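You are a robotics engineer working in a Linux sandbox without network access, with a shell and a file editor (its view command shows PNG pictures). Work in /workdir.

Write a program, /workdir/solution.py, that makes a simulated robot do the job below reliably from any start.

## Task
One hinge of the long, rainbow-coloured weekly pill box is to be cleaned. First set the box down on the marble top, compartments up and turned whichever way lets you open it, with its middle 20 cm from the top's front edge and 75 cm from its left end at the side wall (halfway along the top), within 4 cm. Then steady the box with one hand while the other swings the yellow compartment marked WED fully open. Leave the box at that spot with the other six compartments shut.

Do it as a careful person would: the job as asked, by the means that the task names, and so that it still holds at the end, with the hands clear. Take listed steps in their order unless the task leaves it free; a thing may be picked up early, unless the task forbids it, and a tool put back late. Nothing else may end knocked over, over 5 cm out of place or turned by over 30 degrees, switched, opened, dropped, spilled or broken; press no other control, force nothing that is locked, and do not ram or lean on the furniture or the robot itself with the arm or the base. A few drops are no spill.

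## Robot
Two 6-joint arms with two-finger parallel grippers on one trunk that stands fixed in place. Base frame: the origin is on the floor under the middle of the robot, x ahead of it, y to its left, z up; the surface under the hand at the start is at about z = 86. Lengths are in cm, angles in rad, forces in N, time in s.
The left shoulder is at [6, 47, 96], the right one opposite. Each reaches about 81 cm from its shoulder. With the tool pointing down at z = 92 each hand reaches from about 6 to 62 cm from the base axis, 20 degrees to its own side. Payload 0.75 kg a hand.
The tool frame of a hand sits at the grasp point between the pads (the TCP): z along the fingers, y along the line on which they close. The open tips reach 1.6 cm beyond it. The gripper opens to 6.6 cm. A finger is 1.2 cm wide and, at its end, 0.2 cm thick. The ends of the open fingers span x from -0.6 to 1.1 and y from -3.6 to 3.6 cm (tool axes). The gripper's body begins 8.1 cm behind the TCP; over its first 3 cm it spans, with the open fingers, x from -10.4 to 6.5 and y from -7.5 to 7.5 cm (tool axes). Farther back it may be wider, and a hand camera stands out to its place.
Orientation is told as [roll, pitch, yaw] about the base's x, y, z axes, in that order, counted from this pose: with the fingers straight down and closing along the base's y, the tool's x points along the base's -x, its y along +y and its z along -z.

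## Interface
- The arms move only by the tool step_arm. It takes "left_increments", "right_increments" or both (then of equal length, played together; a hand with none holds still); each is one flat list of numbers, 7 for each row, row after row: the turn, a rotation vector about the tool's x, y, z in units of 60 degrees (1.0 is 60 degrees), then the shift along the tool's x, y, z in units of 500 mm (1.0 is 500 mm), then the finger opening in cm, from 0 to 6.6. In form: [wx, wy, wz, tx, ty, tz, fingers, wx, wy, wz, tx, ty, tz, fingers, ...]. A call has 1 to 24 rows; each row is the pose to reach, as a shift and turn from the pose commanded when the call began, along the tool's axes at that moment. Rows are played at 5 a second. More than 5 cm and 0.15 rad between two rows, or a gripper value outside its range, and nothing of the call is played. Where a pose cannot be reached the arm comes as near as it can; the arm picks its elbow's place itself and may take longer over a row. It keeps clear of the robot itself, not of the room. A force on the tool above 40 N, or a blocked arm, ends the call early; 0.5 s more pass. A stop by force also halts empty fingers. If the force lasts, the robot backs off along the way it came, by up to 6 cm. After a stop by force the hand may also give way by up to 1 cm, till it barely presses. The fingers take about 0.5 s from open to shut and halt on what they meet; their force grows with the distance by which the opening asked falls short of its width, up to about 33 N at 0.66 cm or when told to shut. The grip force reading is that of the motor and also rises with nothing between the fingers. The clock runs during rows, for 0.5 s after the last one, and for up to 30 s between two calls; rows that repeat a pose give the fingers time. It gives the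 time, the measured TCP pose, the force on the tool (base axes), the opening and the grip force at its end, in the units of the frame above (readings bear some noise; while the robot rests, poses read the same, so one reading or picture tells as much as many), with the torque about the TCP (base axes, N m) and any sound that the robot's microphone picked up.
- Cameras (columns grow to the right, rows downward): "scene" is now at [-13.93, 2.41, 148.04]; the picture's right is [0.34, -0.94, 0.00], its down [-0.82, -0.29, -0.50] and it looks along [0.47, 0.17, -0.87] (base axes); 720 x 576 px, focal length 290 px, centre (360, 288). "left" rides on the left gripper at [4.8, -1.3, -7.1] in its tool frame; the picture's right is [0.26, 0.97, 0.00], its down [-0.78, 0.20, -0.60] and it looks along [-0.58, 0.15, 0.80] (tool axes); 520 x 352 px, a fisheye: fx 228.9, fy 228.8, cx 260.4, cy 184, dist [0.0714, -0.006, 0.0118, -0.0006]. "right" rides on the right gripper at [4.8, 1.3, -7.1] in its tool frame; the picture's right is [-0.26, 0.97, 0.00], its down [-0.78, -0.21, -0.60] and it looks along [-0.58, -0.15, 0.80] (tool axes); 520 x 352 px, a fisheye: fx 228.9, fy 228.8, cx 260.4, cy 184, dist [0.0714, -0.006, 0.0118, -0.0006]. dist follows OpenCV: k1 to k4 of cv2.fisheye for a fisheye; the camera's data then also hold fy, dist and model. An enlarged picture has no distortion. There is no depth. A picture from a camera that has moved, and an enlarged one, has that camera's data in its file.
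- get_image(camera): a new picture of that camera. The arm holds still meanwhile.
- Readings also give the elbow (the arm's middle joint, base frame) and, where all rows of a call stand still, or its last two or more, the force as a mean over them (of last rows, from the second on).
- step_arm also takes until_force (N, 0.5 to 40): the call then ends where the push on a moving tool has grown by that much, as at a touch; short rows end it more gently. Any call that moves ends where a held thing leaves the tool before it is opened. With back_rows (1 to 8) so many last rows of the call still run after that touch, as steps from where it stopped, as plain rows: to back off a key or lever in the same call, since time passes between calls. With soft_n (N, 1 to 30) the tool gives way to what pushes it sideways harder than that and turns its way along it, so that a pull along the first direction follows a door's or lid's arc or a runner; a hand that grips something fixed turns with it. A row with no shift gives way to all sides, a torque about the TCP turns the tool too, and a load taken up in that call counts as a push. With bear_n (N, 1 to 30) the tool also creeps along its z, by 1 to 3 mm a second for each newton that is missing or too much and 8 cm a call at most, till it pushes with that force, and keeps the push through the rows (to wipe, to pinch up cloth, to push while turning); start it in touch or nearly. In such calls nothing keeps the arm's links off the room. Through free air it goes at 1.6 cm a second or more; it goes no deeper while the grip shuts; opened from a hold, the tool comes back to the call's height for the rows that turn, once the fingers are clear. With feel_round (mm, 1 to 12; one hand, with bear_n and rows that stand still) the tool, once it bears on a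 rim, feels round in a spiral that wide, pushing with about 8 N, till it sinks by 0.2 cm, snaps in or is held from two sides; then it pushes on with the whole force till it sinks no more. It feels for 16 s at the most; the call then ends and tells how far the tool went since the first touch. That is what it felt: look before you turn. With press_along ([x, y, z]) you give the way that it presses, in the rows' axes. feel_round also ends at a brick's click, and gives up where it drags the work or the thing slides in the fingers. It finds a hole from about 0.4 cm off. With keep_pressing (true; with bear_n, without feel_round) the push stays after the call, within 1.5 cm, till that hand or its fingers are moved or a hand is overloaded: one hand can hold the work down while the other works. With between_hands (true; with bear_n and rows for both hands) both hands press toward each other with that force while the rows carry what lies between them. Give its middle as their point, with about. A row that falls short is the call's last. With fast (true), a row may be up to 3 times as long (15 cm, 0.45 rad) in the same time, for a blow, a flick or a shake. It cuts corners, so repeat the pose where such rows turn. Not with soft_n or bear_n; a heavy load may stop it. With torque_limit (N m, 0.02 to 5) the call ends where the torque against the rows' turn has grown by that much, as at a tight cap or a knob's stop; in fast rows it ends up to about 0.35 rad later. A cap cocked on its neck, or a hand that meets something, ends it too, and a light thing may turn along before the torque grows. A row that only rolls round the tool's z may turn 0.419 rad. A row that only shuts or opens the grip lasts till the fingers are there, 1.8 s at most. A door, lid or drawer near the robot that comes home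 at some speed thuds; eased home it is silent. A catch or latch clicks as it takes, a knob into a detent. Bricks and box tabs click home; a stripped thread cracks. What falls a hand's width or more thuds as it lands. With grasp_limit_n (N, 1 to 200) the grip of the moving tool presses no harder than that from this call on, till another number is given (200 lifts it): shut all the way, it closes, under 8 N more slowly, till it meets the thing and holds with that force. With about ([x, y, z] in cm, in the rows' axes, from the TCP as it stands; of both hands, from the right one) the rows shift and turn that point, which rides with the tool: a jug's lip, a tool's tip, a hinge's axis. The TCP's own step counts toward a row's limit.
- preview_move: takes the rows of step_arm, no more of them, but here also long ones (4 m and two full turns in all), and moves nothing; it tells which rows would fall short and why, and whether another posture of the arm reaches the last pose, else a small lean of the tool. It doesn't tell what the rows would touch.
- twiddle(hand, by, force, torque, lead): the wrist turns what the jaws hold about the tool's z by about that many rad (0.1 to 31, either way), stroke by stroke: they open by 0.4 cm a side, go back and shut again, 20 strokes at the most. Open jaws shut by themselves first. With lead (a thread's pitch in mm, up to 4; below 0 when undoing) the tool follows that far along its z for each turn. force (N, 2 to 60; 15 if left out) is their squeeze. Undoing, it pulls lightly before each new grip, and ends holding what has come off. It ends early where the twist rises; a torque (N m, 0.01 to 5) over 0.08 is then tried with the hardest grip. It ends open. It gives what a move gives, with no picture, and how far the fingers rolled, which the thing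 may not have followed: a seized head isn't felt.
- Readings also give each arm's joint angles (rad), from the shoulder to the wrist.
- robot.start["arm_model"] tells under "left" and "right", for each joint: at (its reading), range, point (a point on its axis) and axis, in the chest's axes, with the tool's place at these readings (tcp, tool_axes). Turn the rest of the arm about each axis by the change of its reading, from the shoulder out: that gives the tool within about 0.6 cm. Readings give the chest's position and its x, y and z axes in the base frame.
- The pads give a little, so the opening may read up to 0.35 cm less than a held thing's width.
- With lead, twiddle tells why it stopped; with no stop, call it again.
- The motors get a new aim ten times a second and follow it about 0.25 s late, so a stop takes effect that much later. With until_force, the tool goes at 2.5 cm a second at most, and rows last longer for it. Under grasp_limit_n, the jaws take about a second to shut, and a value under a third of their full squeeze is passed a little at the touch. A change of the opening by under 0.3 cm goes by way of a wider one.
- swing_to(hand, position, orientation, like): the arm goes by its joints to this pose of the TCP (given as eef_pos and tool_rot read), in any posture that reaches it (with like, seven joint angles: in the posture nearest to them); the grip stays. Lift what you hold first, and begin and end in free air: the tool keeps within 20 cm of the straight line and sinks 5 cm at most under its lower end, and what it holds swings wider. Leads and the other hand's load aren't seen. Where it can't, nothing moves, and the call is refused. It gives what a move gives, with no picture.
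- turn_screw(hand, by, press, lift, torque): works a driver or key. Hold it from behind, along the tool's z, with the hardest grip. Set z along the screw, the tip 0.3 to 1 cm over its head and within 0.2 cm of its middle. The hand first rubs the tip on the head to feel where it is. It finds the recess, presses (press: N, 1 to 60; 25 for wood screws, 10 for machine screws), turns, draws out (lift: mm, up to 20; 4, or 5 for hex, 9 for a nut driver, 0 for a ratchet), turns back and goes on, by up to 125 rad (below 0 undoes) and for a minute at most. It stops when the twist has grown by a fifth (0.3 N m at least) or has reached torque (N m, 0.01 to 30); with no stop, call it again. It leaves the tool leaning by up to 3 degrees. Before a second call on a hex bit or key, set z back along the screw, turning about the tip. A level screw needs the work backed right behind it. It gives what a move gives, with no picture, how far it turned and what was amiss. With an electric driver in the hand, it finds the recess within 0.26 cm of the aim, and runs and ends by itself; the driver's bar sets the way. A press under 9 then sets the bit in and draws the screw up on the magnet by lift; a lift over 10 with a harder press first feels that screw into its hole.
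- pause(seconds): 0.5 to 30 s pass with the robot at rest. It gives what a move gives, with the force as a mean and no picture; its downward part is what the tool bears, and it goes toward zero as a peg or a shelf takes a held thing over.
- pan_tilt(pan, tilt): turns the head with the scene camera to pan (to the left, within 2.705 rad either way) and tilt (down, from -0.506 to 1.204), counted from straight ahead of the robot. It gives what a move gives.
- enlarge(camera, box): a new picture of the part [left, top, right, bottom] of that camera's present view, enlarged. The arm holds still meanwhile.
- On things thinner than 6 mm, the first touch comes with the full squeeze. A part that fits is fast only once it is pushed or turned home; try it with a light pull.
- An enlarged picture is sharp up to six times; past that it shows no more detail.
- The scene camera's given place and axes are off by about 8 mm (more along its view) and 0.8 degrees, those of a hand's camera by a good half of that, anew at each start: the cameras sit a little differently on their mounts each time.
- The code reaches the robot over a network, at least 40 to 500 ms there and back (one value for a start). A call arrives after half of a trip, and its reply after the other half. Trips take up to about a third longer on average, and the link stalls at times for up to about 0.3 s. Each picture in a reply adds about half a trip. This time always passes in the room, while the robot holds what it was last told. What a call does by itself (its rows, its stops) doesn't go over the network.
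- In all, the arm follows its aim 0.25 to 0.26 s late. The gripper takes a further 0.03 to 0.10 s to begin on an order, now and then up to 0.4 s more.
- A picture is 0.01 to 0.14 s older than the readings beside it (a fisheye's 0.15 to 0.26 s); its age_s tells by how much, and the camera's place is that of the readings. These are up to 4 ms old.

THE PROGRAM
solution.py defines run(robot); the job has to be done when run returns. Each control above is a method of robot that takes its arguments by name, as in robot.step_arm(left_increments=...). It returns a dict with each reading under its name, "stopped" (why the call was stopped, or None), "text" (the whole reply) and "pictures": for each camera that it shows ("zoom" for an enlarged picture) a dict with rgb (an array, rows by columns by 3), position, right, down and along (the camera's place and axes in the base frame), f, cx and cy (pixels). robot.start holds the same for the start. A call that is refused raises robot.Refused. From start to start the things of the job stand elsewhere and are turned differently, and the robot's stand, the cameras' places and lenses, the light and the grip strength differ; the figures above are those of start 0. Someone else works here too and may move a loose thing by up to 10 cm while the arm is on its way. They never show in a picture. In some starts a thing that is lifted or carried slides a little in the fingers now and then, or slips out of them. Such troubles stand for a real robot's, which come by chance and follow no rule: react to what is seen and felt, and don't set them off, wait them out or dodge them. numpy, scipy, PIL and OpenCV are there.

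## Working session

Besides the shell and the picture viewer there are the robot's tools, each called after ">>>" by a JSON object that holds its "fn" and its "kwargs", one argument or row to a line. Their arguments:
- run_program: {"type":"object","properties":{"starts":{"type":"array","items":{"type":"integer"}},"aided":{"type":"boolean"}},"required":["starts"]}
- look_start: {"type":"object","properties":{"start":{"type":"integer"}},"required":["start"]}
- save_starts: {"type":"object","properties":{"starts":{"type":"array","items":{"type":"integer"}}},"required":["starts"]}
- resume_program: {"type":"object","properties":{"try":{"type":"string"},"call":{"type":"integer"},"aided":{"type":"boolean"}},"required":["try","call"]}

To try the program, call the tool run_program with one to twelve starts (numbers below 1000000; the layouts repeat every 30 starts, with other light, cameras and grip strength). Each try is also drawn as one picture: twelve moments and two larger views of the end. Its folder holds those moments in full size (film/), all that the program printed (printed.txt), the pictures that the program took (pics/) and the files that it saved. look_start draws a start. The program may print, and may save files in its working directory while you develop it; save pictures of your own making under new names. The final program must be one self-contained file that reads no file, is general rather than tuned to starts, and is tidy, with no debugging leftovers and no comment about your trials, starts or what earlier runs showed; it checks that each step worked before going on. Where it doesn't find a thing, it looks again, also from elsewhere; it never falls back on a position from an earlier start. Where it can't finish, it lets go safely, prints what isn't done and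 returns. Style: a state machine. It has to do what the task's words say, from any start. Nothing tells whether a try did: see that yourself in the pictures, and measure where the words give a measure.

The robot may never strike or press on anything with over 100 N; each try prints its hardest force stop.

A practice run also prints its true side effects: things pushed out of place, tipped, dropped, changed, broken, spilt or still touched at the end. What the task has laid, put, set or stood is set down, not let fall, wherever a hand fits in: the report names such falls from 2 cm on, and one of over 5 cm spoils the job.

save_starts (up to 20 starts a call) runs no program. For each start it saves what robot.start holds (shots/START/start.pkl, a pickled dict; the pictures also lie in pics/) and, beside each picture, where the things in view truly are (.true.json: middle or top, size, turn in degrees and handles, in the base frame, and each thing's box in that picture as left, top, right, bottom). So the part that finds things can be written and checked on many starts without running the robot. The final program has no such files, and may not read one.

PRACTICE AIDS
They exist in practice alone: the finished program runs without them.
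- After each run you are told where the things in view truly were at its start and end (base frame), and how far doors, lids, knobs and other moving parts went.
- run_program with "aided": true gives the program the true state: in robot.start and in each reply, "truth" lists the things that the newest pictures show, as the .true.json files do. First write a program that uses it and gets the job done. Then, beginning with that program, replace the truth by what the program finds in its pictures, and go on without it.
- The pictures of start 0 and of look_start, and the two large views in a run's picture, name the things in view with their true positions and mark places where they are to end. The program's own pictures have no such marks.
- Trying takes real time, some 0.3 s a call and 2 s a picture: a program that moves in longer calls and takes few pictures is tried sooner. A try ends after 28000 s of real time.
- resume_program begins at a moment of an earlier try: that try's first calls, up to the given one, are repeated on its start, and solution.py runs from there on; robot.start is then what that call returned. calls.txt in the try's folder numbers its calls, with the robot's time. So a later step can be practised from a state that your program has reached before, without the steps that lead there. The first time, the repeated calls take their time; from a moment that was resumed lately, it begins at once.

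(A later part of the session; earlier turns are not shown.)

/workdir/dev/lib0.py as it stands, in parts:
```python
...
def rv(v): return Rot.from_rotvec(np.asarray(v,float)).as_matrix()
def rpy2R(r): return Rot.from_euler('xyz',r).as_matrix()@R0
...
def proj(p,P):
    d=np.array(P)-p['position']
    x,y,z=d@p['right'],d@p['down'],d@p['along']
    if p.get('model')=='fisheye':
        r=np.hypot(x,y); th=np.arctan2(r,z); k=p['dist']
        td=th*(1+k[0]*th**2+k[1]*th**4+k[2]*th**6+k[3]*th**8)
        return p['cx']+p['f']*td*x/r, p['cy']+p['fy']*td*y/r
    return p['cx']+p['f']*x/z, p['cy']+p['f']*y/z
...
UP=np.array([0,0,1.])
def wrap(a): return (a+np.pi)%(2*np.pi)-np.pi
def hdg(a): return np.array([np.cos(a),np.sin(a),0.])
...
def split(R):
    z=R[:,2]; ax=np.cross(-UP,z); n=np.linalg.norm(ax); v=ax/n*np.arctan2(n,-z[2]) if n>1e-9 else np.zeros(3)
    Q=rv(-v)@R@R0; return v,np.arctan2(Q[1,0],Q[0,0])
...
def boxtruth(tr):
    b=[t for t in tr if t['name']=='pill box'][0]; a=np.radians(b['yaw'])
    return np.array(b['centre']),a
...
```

View /workdir/pics/a.png

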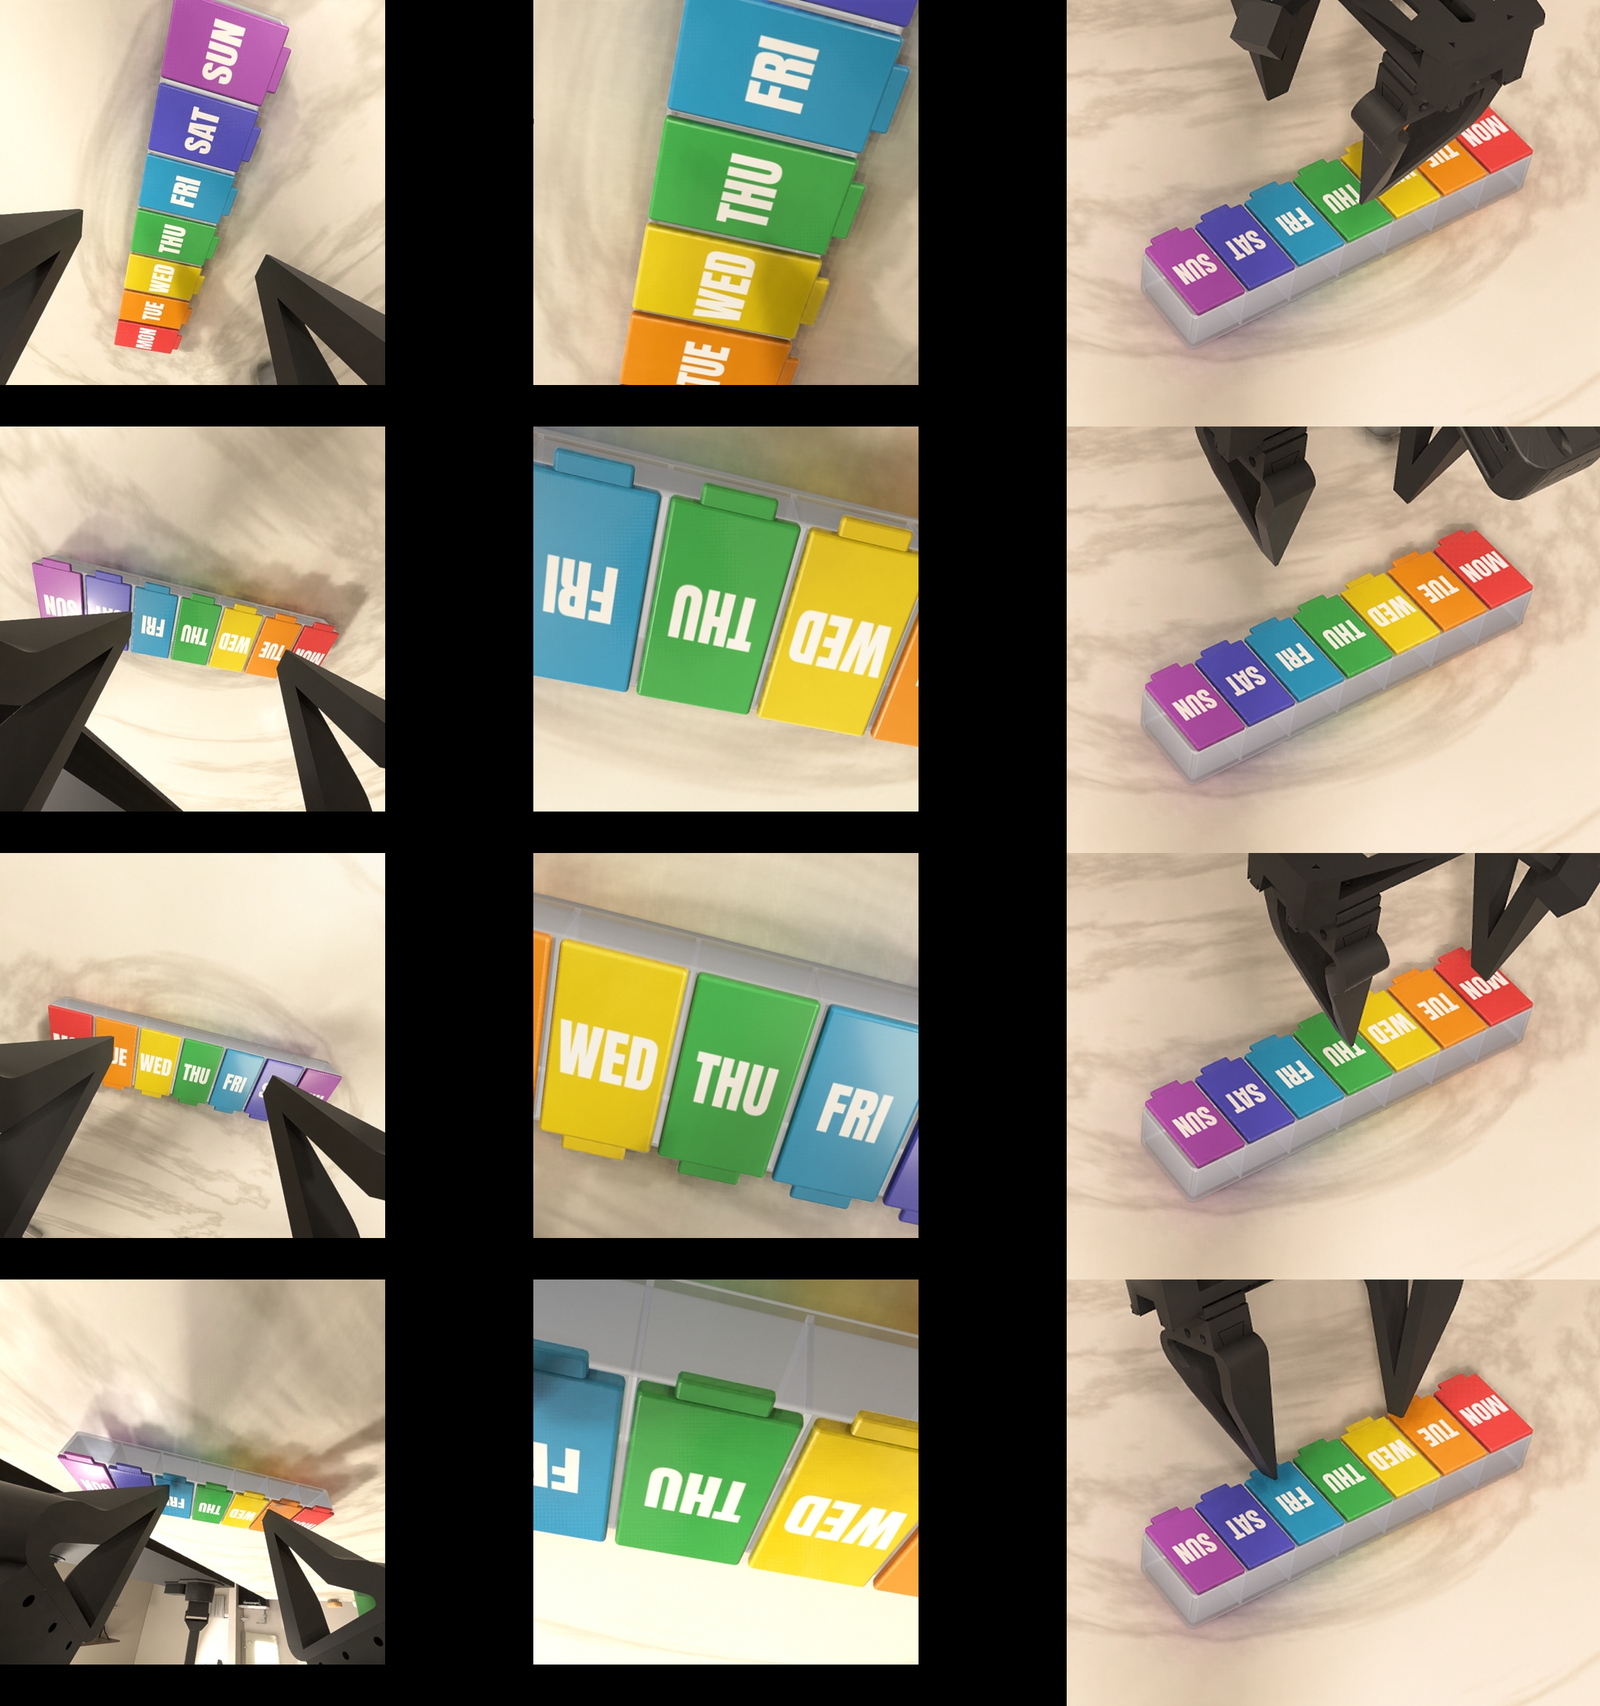

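```bash
cd /workdir/dev; cat > hue.py <<'E'
import pickle,json,cv2,numpy as np
exec(open('lib0.py').read())
np.set_printoptions(linewidth=200)
for i in range(20):
    s=pickle.load(open(f'../shots/{i}/start.pkl','rb')); th=json.load(open(f'../shots/{i}/pics/000_scene.true.json'))['things']
    c,a=boxtruth(th); p=s['pictures']['scene']; u,v=map(int,proj(p,c))
    im=p['rgb'][v-45:v+45,u-50:u+50]
    if i==0: M=np.zeros((4*270,5*300,3),np.uint8)
    M[(i//5)*270:(i//5+1)*270,(i%5)*300:(i%5+1)*300]=cv2.resize(im,None,fx=3,fy=3,interpolation=cv2.INTER_NEAREST)
cv2.imwrite('../pics/a.png',M[...,::-1])
E
python3 hue.py
```

```text
(no output)
```

View /workdir/pics/a.png

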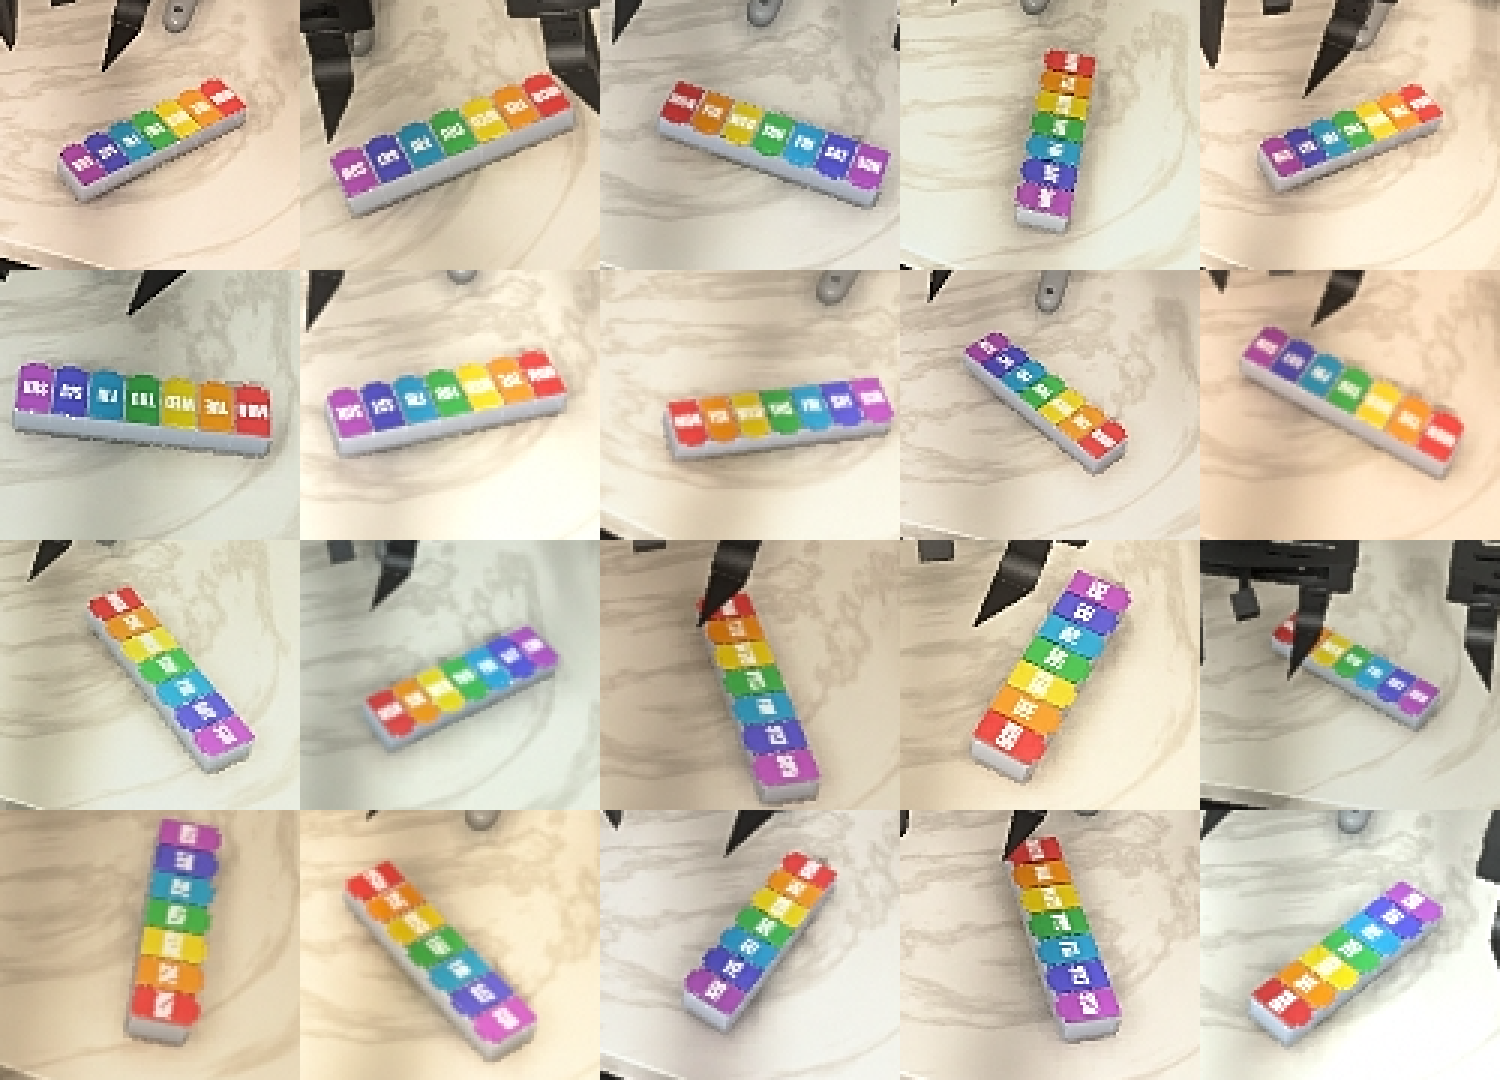

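```bash
cd /workdir/dev; cat > vis0.py <<'E'
from scipy.optimize import least_squares
TABLE=86.0
PITCH=2.6; LID_Z=2.5; HINGE=np.array([0,2.1,2.3])
DIM=dict(hw=1.23,y0=-2.1,y1=2.1,z0=2.2,z1=2.5,tw=0.68,ty=-2.5,tz0=2.2,tz1=2.45)
HUES=[(345,374),(18,40),(42,70),(95,150),(175,215),(225,262),(270,325)]
MINSAT=[.5,.58,.55,.33,.33,.33,.3]
def cuboid(xs,ys,zs): return np.array([[x,y,z] for x in xs for y in ys for z in zs],float)
def lid_solids(k,angle=0.,D=None):
    D=D or DIM
    parts=np.array([cuboid((-D['hw'],D['hw']),(D['y0'],D['y1']),(D['z0'],D['z1'])),cuboid((-D['tw'],D['tw']),(D['ty'],D['y0']+.2),(D['tz0'],D['tz1']))])
    if angle: parts=(parts-HINGE)@rv([-angle,0,0]).T+HINGE
    return parts+[(k-3)*PITCH,0,0]
class Cam:
    def __init__(s,p):
        s.p=p; s.rgb=p['rgb']; s.pos=np.array(p['position'],float)
        u,_,vt=np.linalg.svd(np.c_[p['right'],p['down'],p['along']]); s.R=u@vt; s.f=p['f']; s.c=np.array([p['cx'],p['cy']])-0.5
        s._lab=None
    def px(s,P):
        d=(np.asarray(P,float)-s.pos)@s.R
        if s.p.get('model')=='fisheye':
            r=np.hypot(d[...,0],d[...,1])+1e-9; th=np.arctan2(r,d[...,2]); k=s.p['dist']
            return s.c+d[...,:2]*(s.f*th*(1+k[0]*th**2+k[1]*th**4+k[2]*th**6+k[3]*th**8)/r)[...,None]
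        return s.c+s.f*d[...,:2]/np.maximum(d[...,2:],1e-2)
    def ray(s,uv):
        uv=np.asarray(uv,float); return np.concatenate([(uv-s.c)/s.f,np.ones(uv.shape[:-1]+(1,))],-1)@s.R.T
    def on_plane(s,uv,z):
        d=s.ray(uv); return s.pos+d*((z-s.pos[2])/d[...,2])[...,None]
    @property
    def lab(s):
        if s._lab is None:
            hsv=cv2.cvtColor(cv2.GaussianBlur(s.rgb,(0,0),0.7).astype(np.float32)/255,cv2.COLOR_RGB2HSV)
            h,sa,v=cv2.split(hsv); L=np.full(h.shape,-1,np.int8)
            L[(v<0.3)&(sa*v<0.1)]=-2
            for k,((a,b),m) in enumerate(zip(HUES,MINSAT)):
                L[((h-a)%360<b-a)&(sa>m)&(sa*v>0.12)]=k
            s._lab=L
        return s._lab
def coarse(cam,lo=(15,-55),hi=(80,55),cell=0.3,z=TABLE+LID_Z):
    xs=np.arange(lo[0],hi[0],cell); ys=np.arange(lo[1],hi[1],cell)
    G=np.stack(np.broadcast_arrays(xs[:,None],ys[None,:],z),-1); uv=cam.px(G).astype(np.float32)
    top=cv2.remap((cam.lab+2).astype(np.uint8),uv[...,0],uv[...,1],cv2.INTER_NEAREST).astype(int)-2
    m=int(9/cell); maps=[np.pad(np.sqrt(cv2.GaussianBlur((top==k).astype(np.float32),(0,0),0.9/cell)),m) for k in range(7)]
    best=(0,)
    for a in np.radians(np.arange(0,360,4)):
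        sc=0
        for k in range(7):
            i,j=np.round((k-3)*PITCH*hdg(a)[:2]/cell).astype(int)+m
            sc=sc+maps[k][i:i+len(xs),j:j+len(ys)]
        i,j=np.unravel_index(sc.argmax(),sc.shape)
        if sc[i,j]>best[0]: best=(sc[i,j],np.array([xs[i],ys[j],z-LID_Z]),rv(UP*a))
    return best
def poly_dist(corners,pts):
    h=cv2.convexHull(corners.astype(np.float32),returnPoints=False,clockwise=False)[:,0]; a=corners[h]; e=np.roll(a,-1,0)-a
    n=np.c_[e[:,1],-e[:,0]]/(np.linalg.norm(e,axis=1)[:,None]+1e-9)
    return (pts@n.T-(a*n).sum(1)).max(1)
def lid_dist(cam,p,R,k,pts,angle=0.,D=None):
    uv=cam.px(lid_solids(k,angle,D)@R.T+p)
    return np.minimum(poly_dist(uv[0],pts),poly_dist(uv[1],pts))
def outlines(cam,p,R,skip=(),reach=1.5):
    L=cam.lab; bad=cv2.dilate(np.pad(L==-2,1,constant_values=True).astype(np.uint8),np.ones((7,7),np.uint8))[1:-1,1:-1]>0
    out={}
    for k in range(7):
        c=p+R@[(k-3)*PITCH,0,LID_Z]; depth=(c-cam.pos)@cam.R[:,2]
        if k in skip or depth<2.5: continue
        s=cam.f/depth
        m=cv2.morphologyEx((L==k).astype(np.uint8),cv2.MORPH_OPEN,np.ones((3,3),np.uint8))
        pts=[]
        for cn in cv2.findContours(m,cv2.RETR_EXTERNAL,cv2.CHAIN_APPROX_NONE)[0]:
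            q=cn[:,0]
            if cv2.contourArea(cn)>0.15*s*s and lid_dist(cam,p,R,k,q.mean(0)[None])[0]<reach*s: pts.append(q[~bad[q[:,1],q[:,0]]])
        if pts and sum(map(len,pts))>15:
            q=np.concatenate(pts); out[k]=q[::max(1,len(q)//120)].astype(float)
    return out
def residuals(cam,p,R,out,skip=(),D=None):
    eye=(cam.pos-p)@R; res=[]
    for k,q in out.items():
        d=lid_dist(cam,p,R,k,q,0,D); off=eye[0]-(k-3)*PITCH; j=k+int(np.sign(off))
        if abs(off)>PITCH/2 and 0<=j<7 and j not in skip: d=np.maximum(d,-lid_dist(cam,p,R,j,q,0,D))
        res.append(d)
    return np.concatenate(res)
def fit_box(cam,p0,R0_,skip=(),sig=(2,2,1.0,.08,.08,.2)):
    out=outlines(cam,p0,R0_,skip)
    if len(out)<3: return None
    s=cam.f/np.linalg.norm(p0-cam.pos); x=np.zeros(7); top=R0_@[0,0,LID_Z]
    def pose(x): R=rv(x[3:6])@R0_; return p0+top+x[:3]-R@[0,0,LID_Z],R
    for c in (0.4*s,0.1*s,max(1.0,0.03*s)):
        def f(x):
            r=(residuals(cam,*pose(x),out,skip)+x[6])/c
            return np.r_[np.sign(r)*np.sqrt(np.log1p(r*r))*0.5,x[:6]/sig,(x[6]-0.7)/0.3]
        x=least_squares(f,x,x_scale=[1,1,1,.1,.1,.1,5],diff_step=None,max_nfev=25,ftol=1e-4).x
    r=residuals(cam,*pose(x),out,skip)+x[6]
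    return dict(p=pose(x)[0],R=pose(x)[1],inl=np.mean(np.abs(r)<max(1.5,0.05*s)),med=np.median(np.abs(r)),grow=x[6],out=out,n=len(out))
def draw(cam,p,R,out=None,ang={}):
    im=cam.rgb.copy()
    for k in range(7):
        for c in cam.px(lid_solids(k,ang.get(k,0))@R.T+p):
            if np.abs(c).max()<1e4: cv2.polylines(im,[np.round(cv2.convexHull(c.astype(np.float32))*16).astype(np.int32)],True,(0,0,0),1,cv2.LINE_AA,4)
    for q in (out or {}).values():
        im[q[:,1].astype(int),q[:,0].astype(int)]=(0,255,255)
    return im
E
cat > t1.py <<'E'
exec(open('lib0.py').read()); exec(open('vis0.py').read())
import json,time
np.set_printoptions(linewidth=200,precision=2,suppress=True)
for i in range(20):
    s=pickle.load(open(f'../shots/{i}/start.pkl','rb')); th=json.load(open(f'../shots/{i}/pics/000_scene.true.json'))['things']
    c,a=boxtruth(th); t=time.time(); sc,p,R=coarse(Cam(s['pictures']['scene']))
    print(i,round(sc,2),p-c,np.degrees(wrap(np.arctan2(R[1,0],R[0,0])-a)).round(1),round(time.time()-t,2))
log=pickle.load(open('../runs/004_start0/log.pkl','rb')); ims=[]; fits=[]
for e in log:
    if 'zoom' not in e['tag']: continue
    cam=Cam(e['pic']); t=time.time(); sc,p,R=coarse(cam,(30,-5),(55,20)); f=fit_box(cam,p,R)
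    print(e['tag'],round(sc,2),p,f['p'],np.degrees(Rot.from_matrix(f['R']).as_euler('xyz')),'inl %.2f med %.2f grow %.2f'%(f['inl'],f['med'],f['grow']),f['n'],round(time.time()-t,2))
    ims.append(cv2.copyMakeBorder(draw(cam,f['p'],f['R'],f['out']),0,576,0,720,0)[:576,:720]); fits.append((cam,f))
cv2.imwrite('../pics/a.png',np.vstack([np.hstack([ims[i][:,:520],ims[i+1][:,:520],ims[i+2][:,:560]]) for i in (0,3,9)])[...,::-1])
keys=['hw','y0','z0','tw','ty','tz0','tz1']
def F(x):
    D=dict(DIM); D.update(zip(keys,x[:7])); D['y1']=-D['y0']; r=[]
    for n,(cam,f) in enumerate(fits):
        y=x[8+6*n:14+6*n]; r.append(residuals(cam,f['p']+y[:3],rv(y[3:])@f['R'],f['out'],(),D)+x[7])
    return np.concatenate(r)
x=least_squares(F,np.r_[[DIM[k] for k in keys],0.7,np.zeros(6*len(fits))],loss='cauchy',f_scale=1,max_nfev=25).x
print(dict(zip(keys,x[:7].round(3))),x[7],np.median(np.abs(F(x))))
E
python3 t1.py
```

```text
0 5.09 [ 0.2  0.7 -1.1] 4.0 0.31
1 5.0 [-2.  -0.8 -1.1] 2.0 0.24
2 5.29 [-1.4 -1.6 -1.1] 2.0 0.12
3 5.28 [-0.1  0.8 -1.1] 3.0 0.14
4 4.86 [-1.4 -0.9 -1.1] -2.0 0.16
5 5.18 [-1.8  0.3 -1.1] 0.0 0.2
6 4.81 [-0.9 -0.1 -1.1] -1.0 0.18
7 5.1 [-1.2 -3.3 -1.1] -2.0 0.18
8 5.07 [ 1.7  0.2 -1.1] 0.0 0.14
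9 4.72 [-0.7  0.5 -1.1] -3.0 0.13
10 5.14 [-0.6 -0.3 -1.1] 3.0 0.17
11 4.92 [-1.7 -1.8 -1.1] -0.0 0.17
12 5.16 [-2.   0.6 -1.1] -1.0 0.18
13 5.27 [ 0.1 -1.2 -1.1] -0.0 0.2
14 4.67 [-0.1  0.4 -1.1] -2.0 0.21
15 5.16 [ 2.3 -2.4 -1.1] -1.0 0.2
16 5.09 [-2.6  1.6 -1.1] 0.0 0.16
17 5.05 [ 1.6  0.6 -1.1] 0.0 0.15
18 5.29 [ 0.4  0.7 -1.1] -2.0 0.18
19 5.05 [-2.2 -1.4 -1.1] -3.0 0.19
t1:zoom_left 5.18 [42.6  9.7 86. ] [42.47  8.83 85.26] [  0.35  -1.28 141.62] inl 0.89 med 0.48 grow 1.47 7 0.97
t1:zoom_left 3.21 [42.3  9.1 86. ] [42.45  8.85 85.27] [  0.34  -1.36 141.6 ] inl 0.81 med 0.67 grow 2.02 5 0.63
t1:zoom_scene 5.34 [41.1  7.3 86. ] [42.69  8.11 85.3 ] [  1.2    0.48 140.21] inl 0.79 med 0.39 grow 1.49 7 0.72
t2:zoom_left 4.61 [43.5 10.  86. ] [42.44  8.6  85.31] [ -0.97  -1.31 141.75] inl 0.74 med 0.54 grow 1.67 7 0.55
t2:zoom_left 2.68 [42.9  9.4 86. ] [42.53  8.64 85.36] [ -2.71  -0.18 142.24] inl 0.81 med 1.09 grow 1.81 4 0.47
t2:zoom_scene 5.49 [42.6  9.1 86. ] [42.76  8.11 85.23] [  1.2    0.62 140.17] inl 0.94 med 0.34 grow 1.37 7 0.7
t3:zoom_left 4.06 [41.7  7.9 86. ] [42.26  8.91 85.33] [  0.74  -1.4  141.54] inl 0.71 med 0.47 grow 1.68 7 0.6
t3:zoom_left 2.81 [42.3  8.5 86. ] [42.17  8.82 85.44] [  2.44  -1.72 141.74] inl 0.84 med 0.70 grow 2.08 5 0.56
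t3:zoom_scene 5.44 [41.4  7.3 86. ] [42.8   8.12 85.19] [  1.18   0.67 140.13] inl 0.90 med 0.36 grow 1.33 7 0.62
s1:zoom_left 4.23 [43.5  9.7 86. ] [42.24  8.16 85.51] [ -0.89  -1.77 140.84] inl 0.71 med 0.60 grow 1.46 6 0.7
s1:zoom_left 2.32 [43.2  9.4 86. ] [42.29  8.24 85.56] [ -1.42  -1.69 141.03] inl 0.85 med 1.20 grow 1.55 4 0.48
s1:zoom_scene 5.44 [41.4  7.3 86. ] [42.76  8.11 85.23] [  1.15   0.59 140.19] inl 0.94 med 0.35 grow 1.36 7 0.7
{'hw': np.float64(1.202), 'y0': np.float64(-2.078), 'z0': np.float64(2.296), 'tw': np.float64(0.688), 'ty': np.float64(-2.436), 'tz0': np.float64(2.326), 'tz1': np.float64(2.462)} 0.809683775736441 0.34411058983963994
```

View /workdir/pics/a.png

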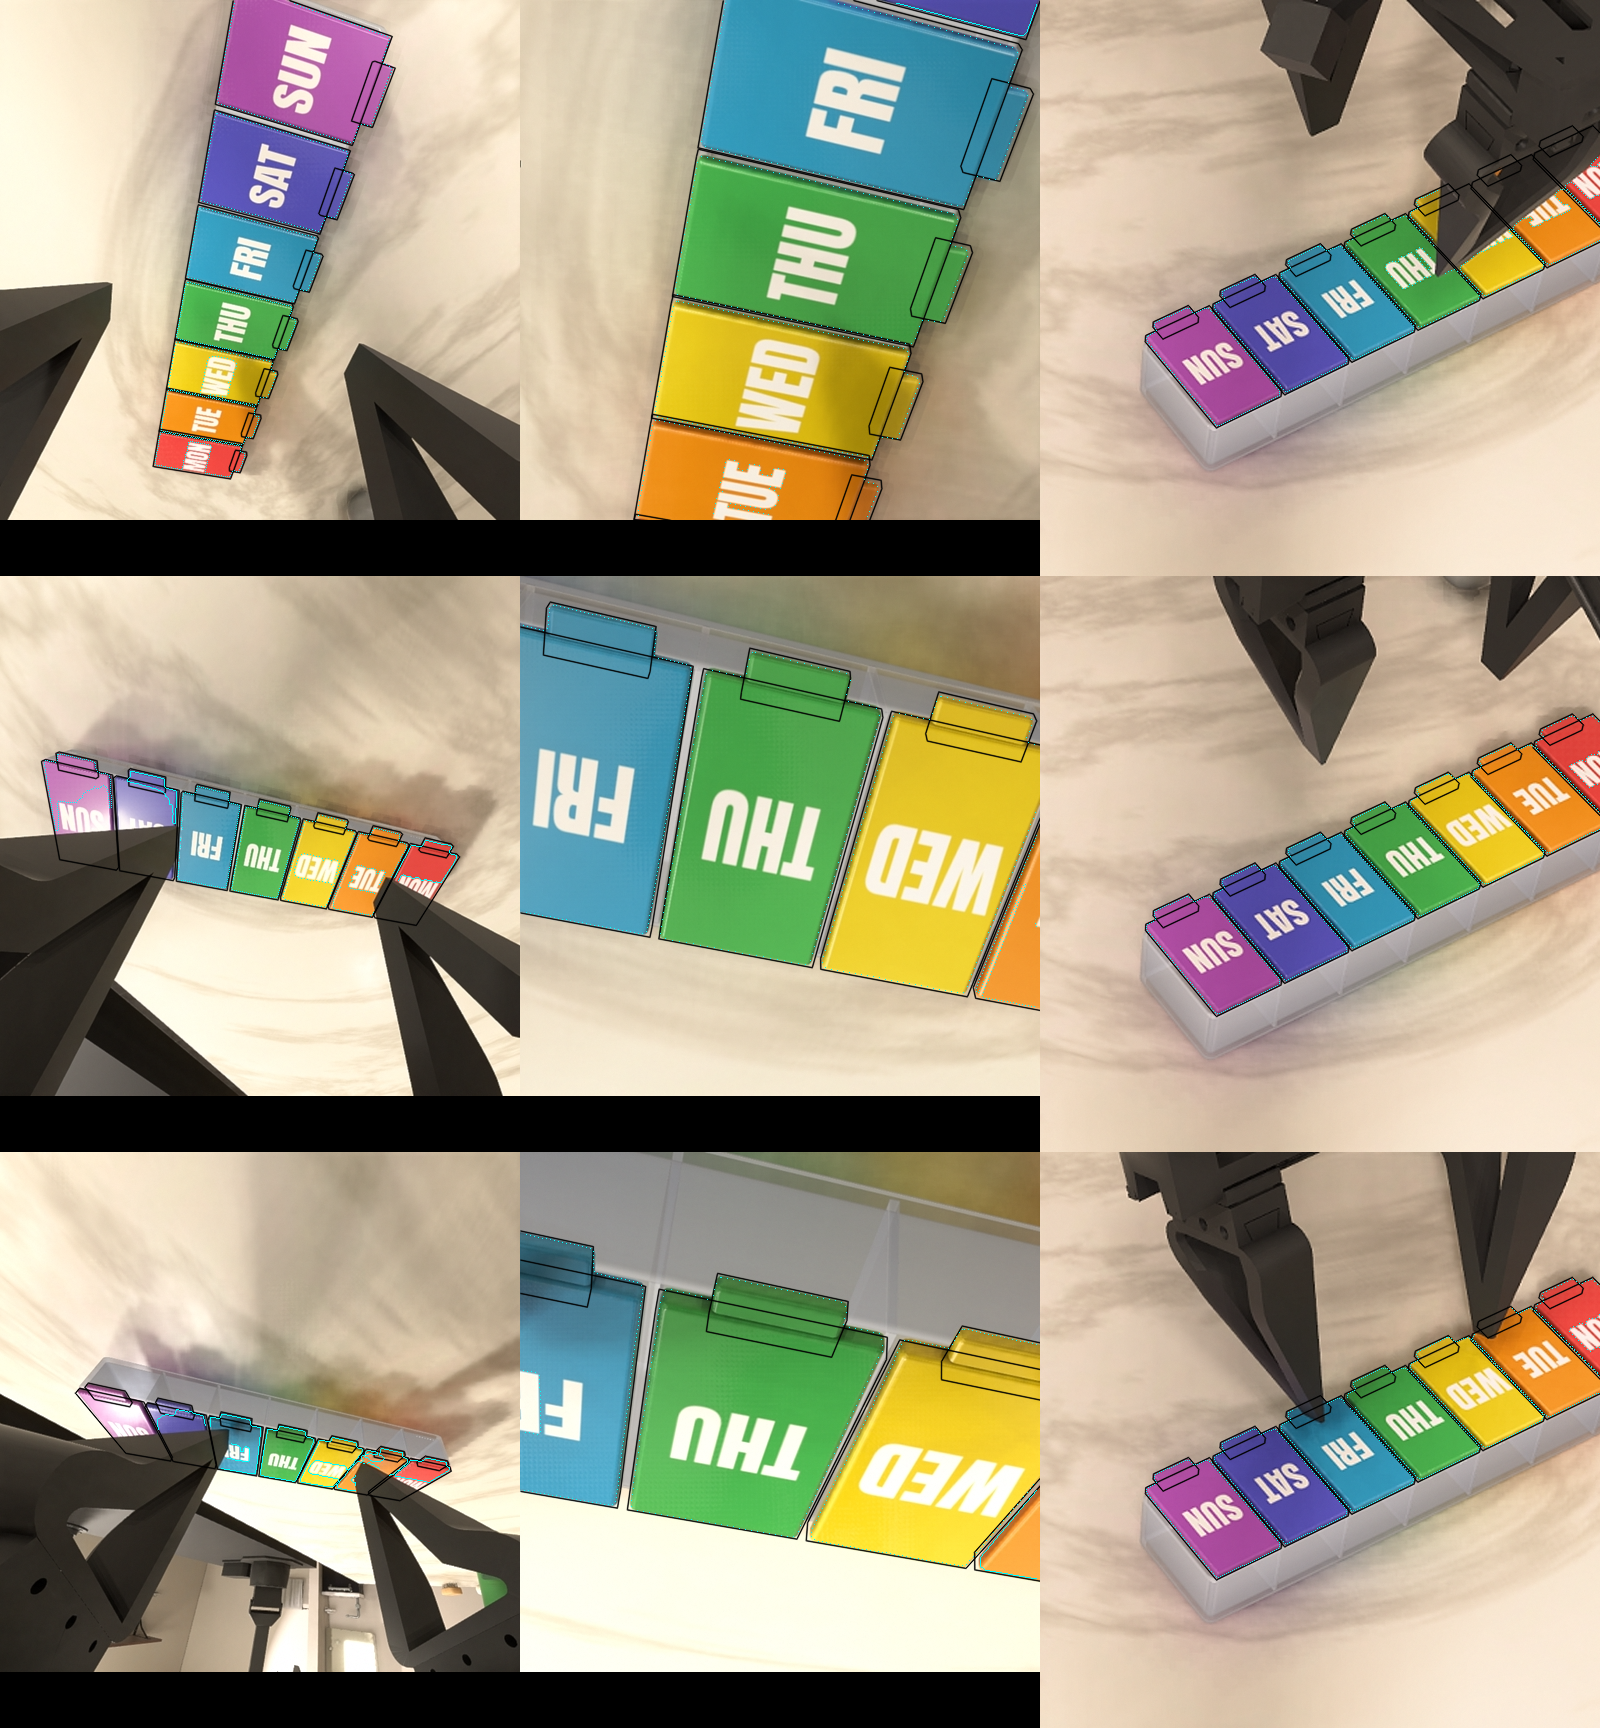

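```bash
cd /workdir/dev; sed -i 's/^DIM=.*/DIM=dict(hw=1.2,y0=-2.08,y1=2.08,z0=2.2,z1=2.4,tw=0.69,ty=-2.44,tz0=2.23,tz1=2.37)/; s/LID_Z=2.5/LID_Z=2.4/' vis0.py
cat > t2.py <<'E'
exec(open('lib0.py').read()); exec(open('vis0.py').read())
np.set_printoptions(linewidth=200,precision=2,suppress=True)
def finger(sg,g):
    xa,xb,yi,th,zt,ta,tb,ti,to=g[:9]; L=4; dx=sg*g[9]
    return np.array([[x+dx,sg*y,zt] for x in(xa,xb) for y in(yi,yi+th)]+[[x+dx,sg*y,zt-L] for x in(xa-L*ta,xb+L*tb) for y in(yi+L*ti,yi+th+L*to)])
g0=np.array([-0.35,0.85,3.3,0.2,1.6,0.3,0.3,0.1,0.3,0.0])
data=[]
for i in range(20):
    s=pickle.load(open(f'../shots/{i}/start.pkl','rb'))
    for h in('left','right'):
        cam=Cam(s['pictures'][h]); p=np.array(s[h+'_eef_pos']); R=rpy2R(s[h+'_tool_rot'])
        cp=R.T@(cam.pos-p); cR=R.T@cam.R
        f=600; n=800; u,v=np.meshgrid(np.arange(n),np.arange(500)); d=np.stack([(u-400)/f,(v-200)/f,np.ones_like(u)],-1)
        uv=cam.px(cam.pos+d@cam.R.T).astype(np.float32); im=cv2.remap(cam.rgb,uv[...,0],uv[...,1],cv2.INTER_LINEAR)
        V=im.max(2).astype(float); pts=[]
        c2=Cam(dict(rgb=im,position=cp,right=cR[:,0],down=cR[:,1],along=cR[:,2],f=f,cx=400.5,cy=200.5))
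        m=(V<140).astype(np.uint8); q=np.concatenate([c[:,0] for c in cv2.findContours(m,cv2.RETR_EXTERNAL,cv2.CHAIN_APPROX_NONE)[0]]).astype(float)
        for sg in(-1,1):
            uvf=c2.px(finger(sg,g0)); tip=uvf[:4].mean(0)
            k=(np.abs(poly_dist(uvf,q))<45)&(np.linalg.norm(q-tip,axis=1)<110); pts.append(q[k][::4])
        data.append((c2,pts,h,cp,cR))
print(data[0][3],data[0][4],data[1][3],data[1][4])
def res(d,g,y):
    c2,pts=d[:2]
    return np.concatenate([poly_dist(c2.px((finger(sg,g)-c2.pos)@rv(y[3:]).T+c2.pos+y[:3]),q) for sg,q in zip((-1,1),pts)])
Y=np.zeros((len(data),6)); g=g0.copy()
def rob(r,c): r=r/c; return np.sign(r)*np.sqrt(np.log1p(r*r))
for it,c in enumerate((10,3,1.5,1.5)):
    for n,d in enumerate(data):
        Y[n]=least_squares(lambda y:np.r_[rob(res(d,g,y),c),y[:3]/0.4,y[3:]/0.008],Y[n],x_scale=[1,1,1,.1,.1,.1]).x
    if it:
        from scipy.sparse import lil_matrix
        N=[len(res(d,g,y))+6 for d,y in zip(data,Y)]; S=lil_matrix((sum(N),10+Y.size)); S[:,:10]=1; o=0
        for n,k in enumerate(N): S[o:o+k,10+6*n:16+6*n]=1; o+=k
        x=least_squares(lambda x:np.concatenate([np.r_[rob(res(d,x[:10],y),c),y[:3]/0.4,y[3:]/0.008] for d,y in zip(data,x[10:].reshape(-1,6))]),np.r_[g,Y.ravel()],jac_sparsity=S,x_scale='jac',max_nfev=30).x
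        g=x[:10]; Y=x[10:].reshape(-1,6)
    print(g.round(3),Y.mean(0),Y.std(0),np.degrees(Y[:,3:].std(0)),np.median(np.abs(np.concatenate([res(d,g,y) for d,y in zip(data,Y)]))))
print(Y[:8,:3],Y[0::2].mean(0),Y[1::2].mean(0))
ims=[]
for d,y in list(zip(data,Y))[:4]:
    c2=d[0]; im=c2.rgb.copy()
    for sg,q in zip((-1,1),d[1]):
        cv2.polylines(im,[np.round(cv2.convexHull(c2.px((finger(sg,g)-c2.pos)@rv(y[3:]).T+c2.pos+y[:3]).astype(np.float32))).astype(np.int32)],True,(255,0,0),1)
    ims.append(im)
cv2.imwrite('../pics/a.png',np.vstack([np.hstack(ims[:2]),np.hstack(ims[2:])])[...,::-1])
E
time python3 t2.py
```

```text
[ 4.76 -1.26 -7.05] [[ 0.26 -0.77 -0.58]
 [ 0.97  0.21  0.15]
 [-0.   -0.6   0.8 ]] [ 4.69  1.3  -7.02] [[-0.25 -0.77 -0.58]
 [ 0.97 -0.2  -0.15]
 [-0.   -0.6   0.8 ]]
[-0.35  0.85  3.3   0.2   1.6   0.3   0.3   0.1   0.3   0.  ] [-0.14  0.04 -0.08 -0.    0.   -0.  ] [0.34 0.27 0.39 0.   0.   0.01] [0.14 0.12 0.31] 3.107913080295475
[0.6  1.41 2.75 0.11 0.21 0.34 0.21 0.08 0.43 0.  ] [ 0.    0.02 -0.   -0.   -0.   -0.  ] [0.31 0.35 0.35 0.   0.   0.01] [0.2  0.16 0.41] 0.4053446545613557
[0.6  1.41 2.75 0.11 0.21 0.33 0.21 0.08 0.42 0.  ] [ 0.    0.02 -0.    0.   -0.   -0.  ] [0.31 0.35 0.34 0.   0.   0.01] [0.22 0.25 0.45] 0.38743584506036655
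[0.6  1.41 2.75 0.11 0.21 0.33 0.21 0.08 0.42 0.  ] [ 0.    0.02 -0.    0.   -0.   -0.  ] [0.31 0.35 0.34 0.   0.   0.01] [0.22 0.25 0.45] 0.3873410476494712
[[ 0.01 -0.15  0.51]
 [-0.07  0.53 -0.21]
 [ 0.63 -0.31 -0.39]
 [-0.01  0.84 -0.1 ]
 [-0.21 -0.54  0.28]
 [ 0.26  0.42 -0.28]
 [-0.21  0.08  0.69]
 [ 0.32  0.07 -0.42]] [ 0.07 -0.23  0.06 -0.    0.    0.  ] [-0.07  0.27 -0.06  0.   -0.   -0.  ]
real	0m37.822s
user	0m34.908s
sys	0m1.835s
```

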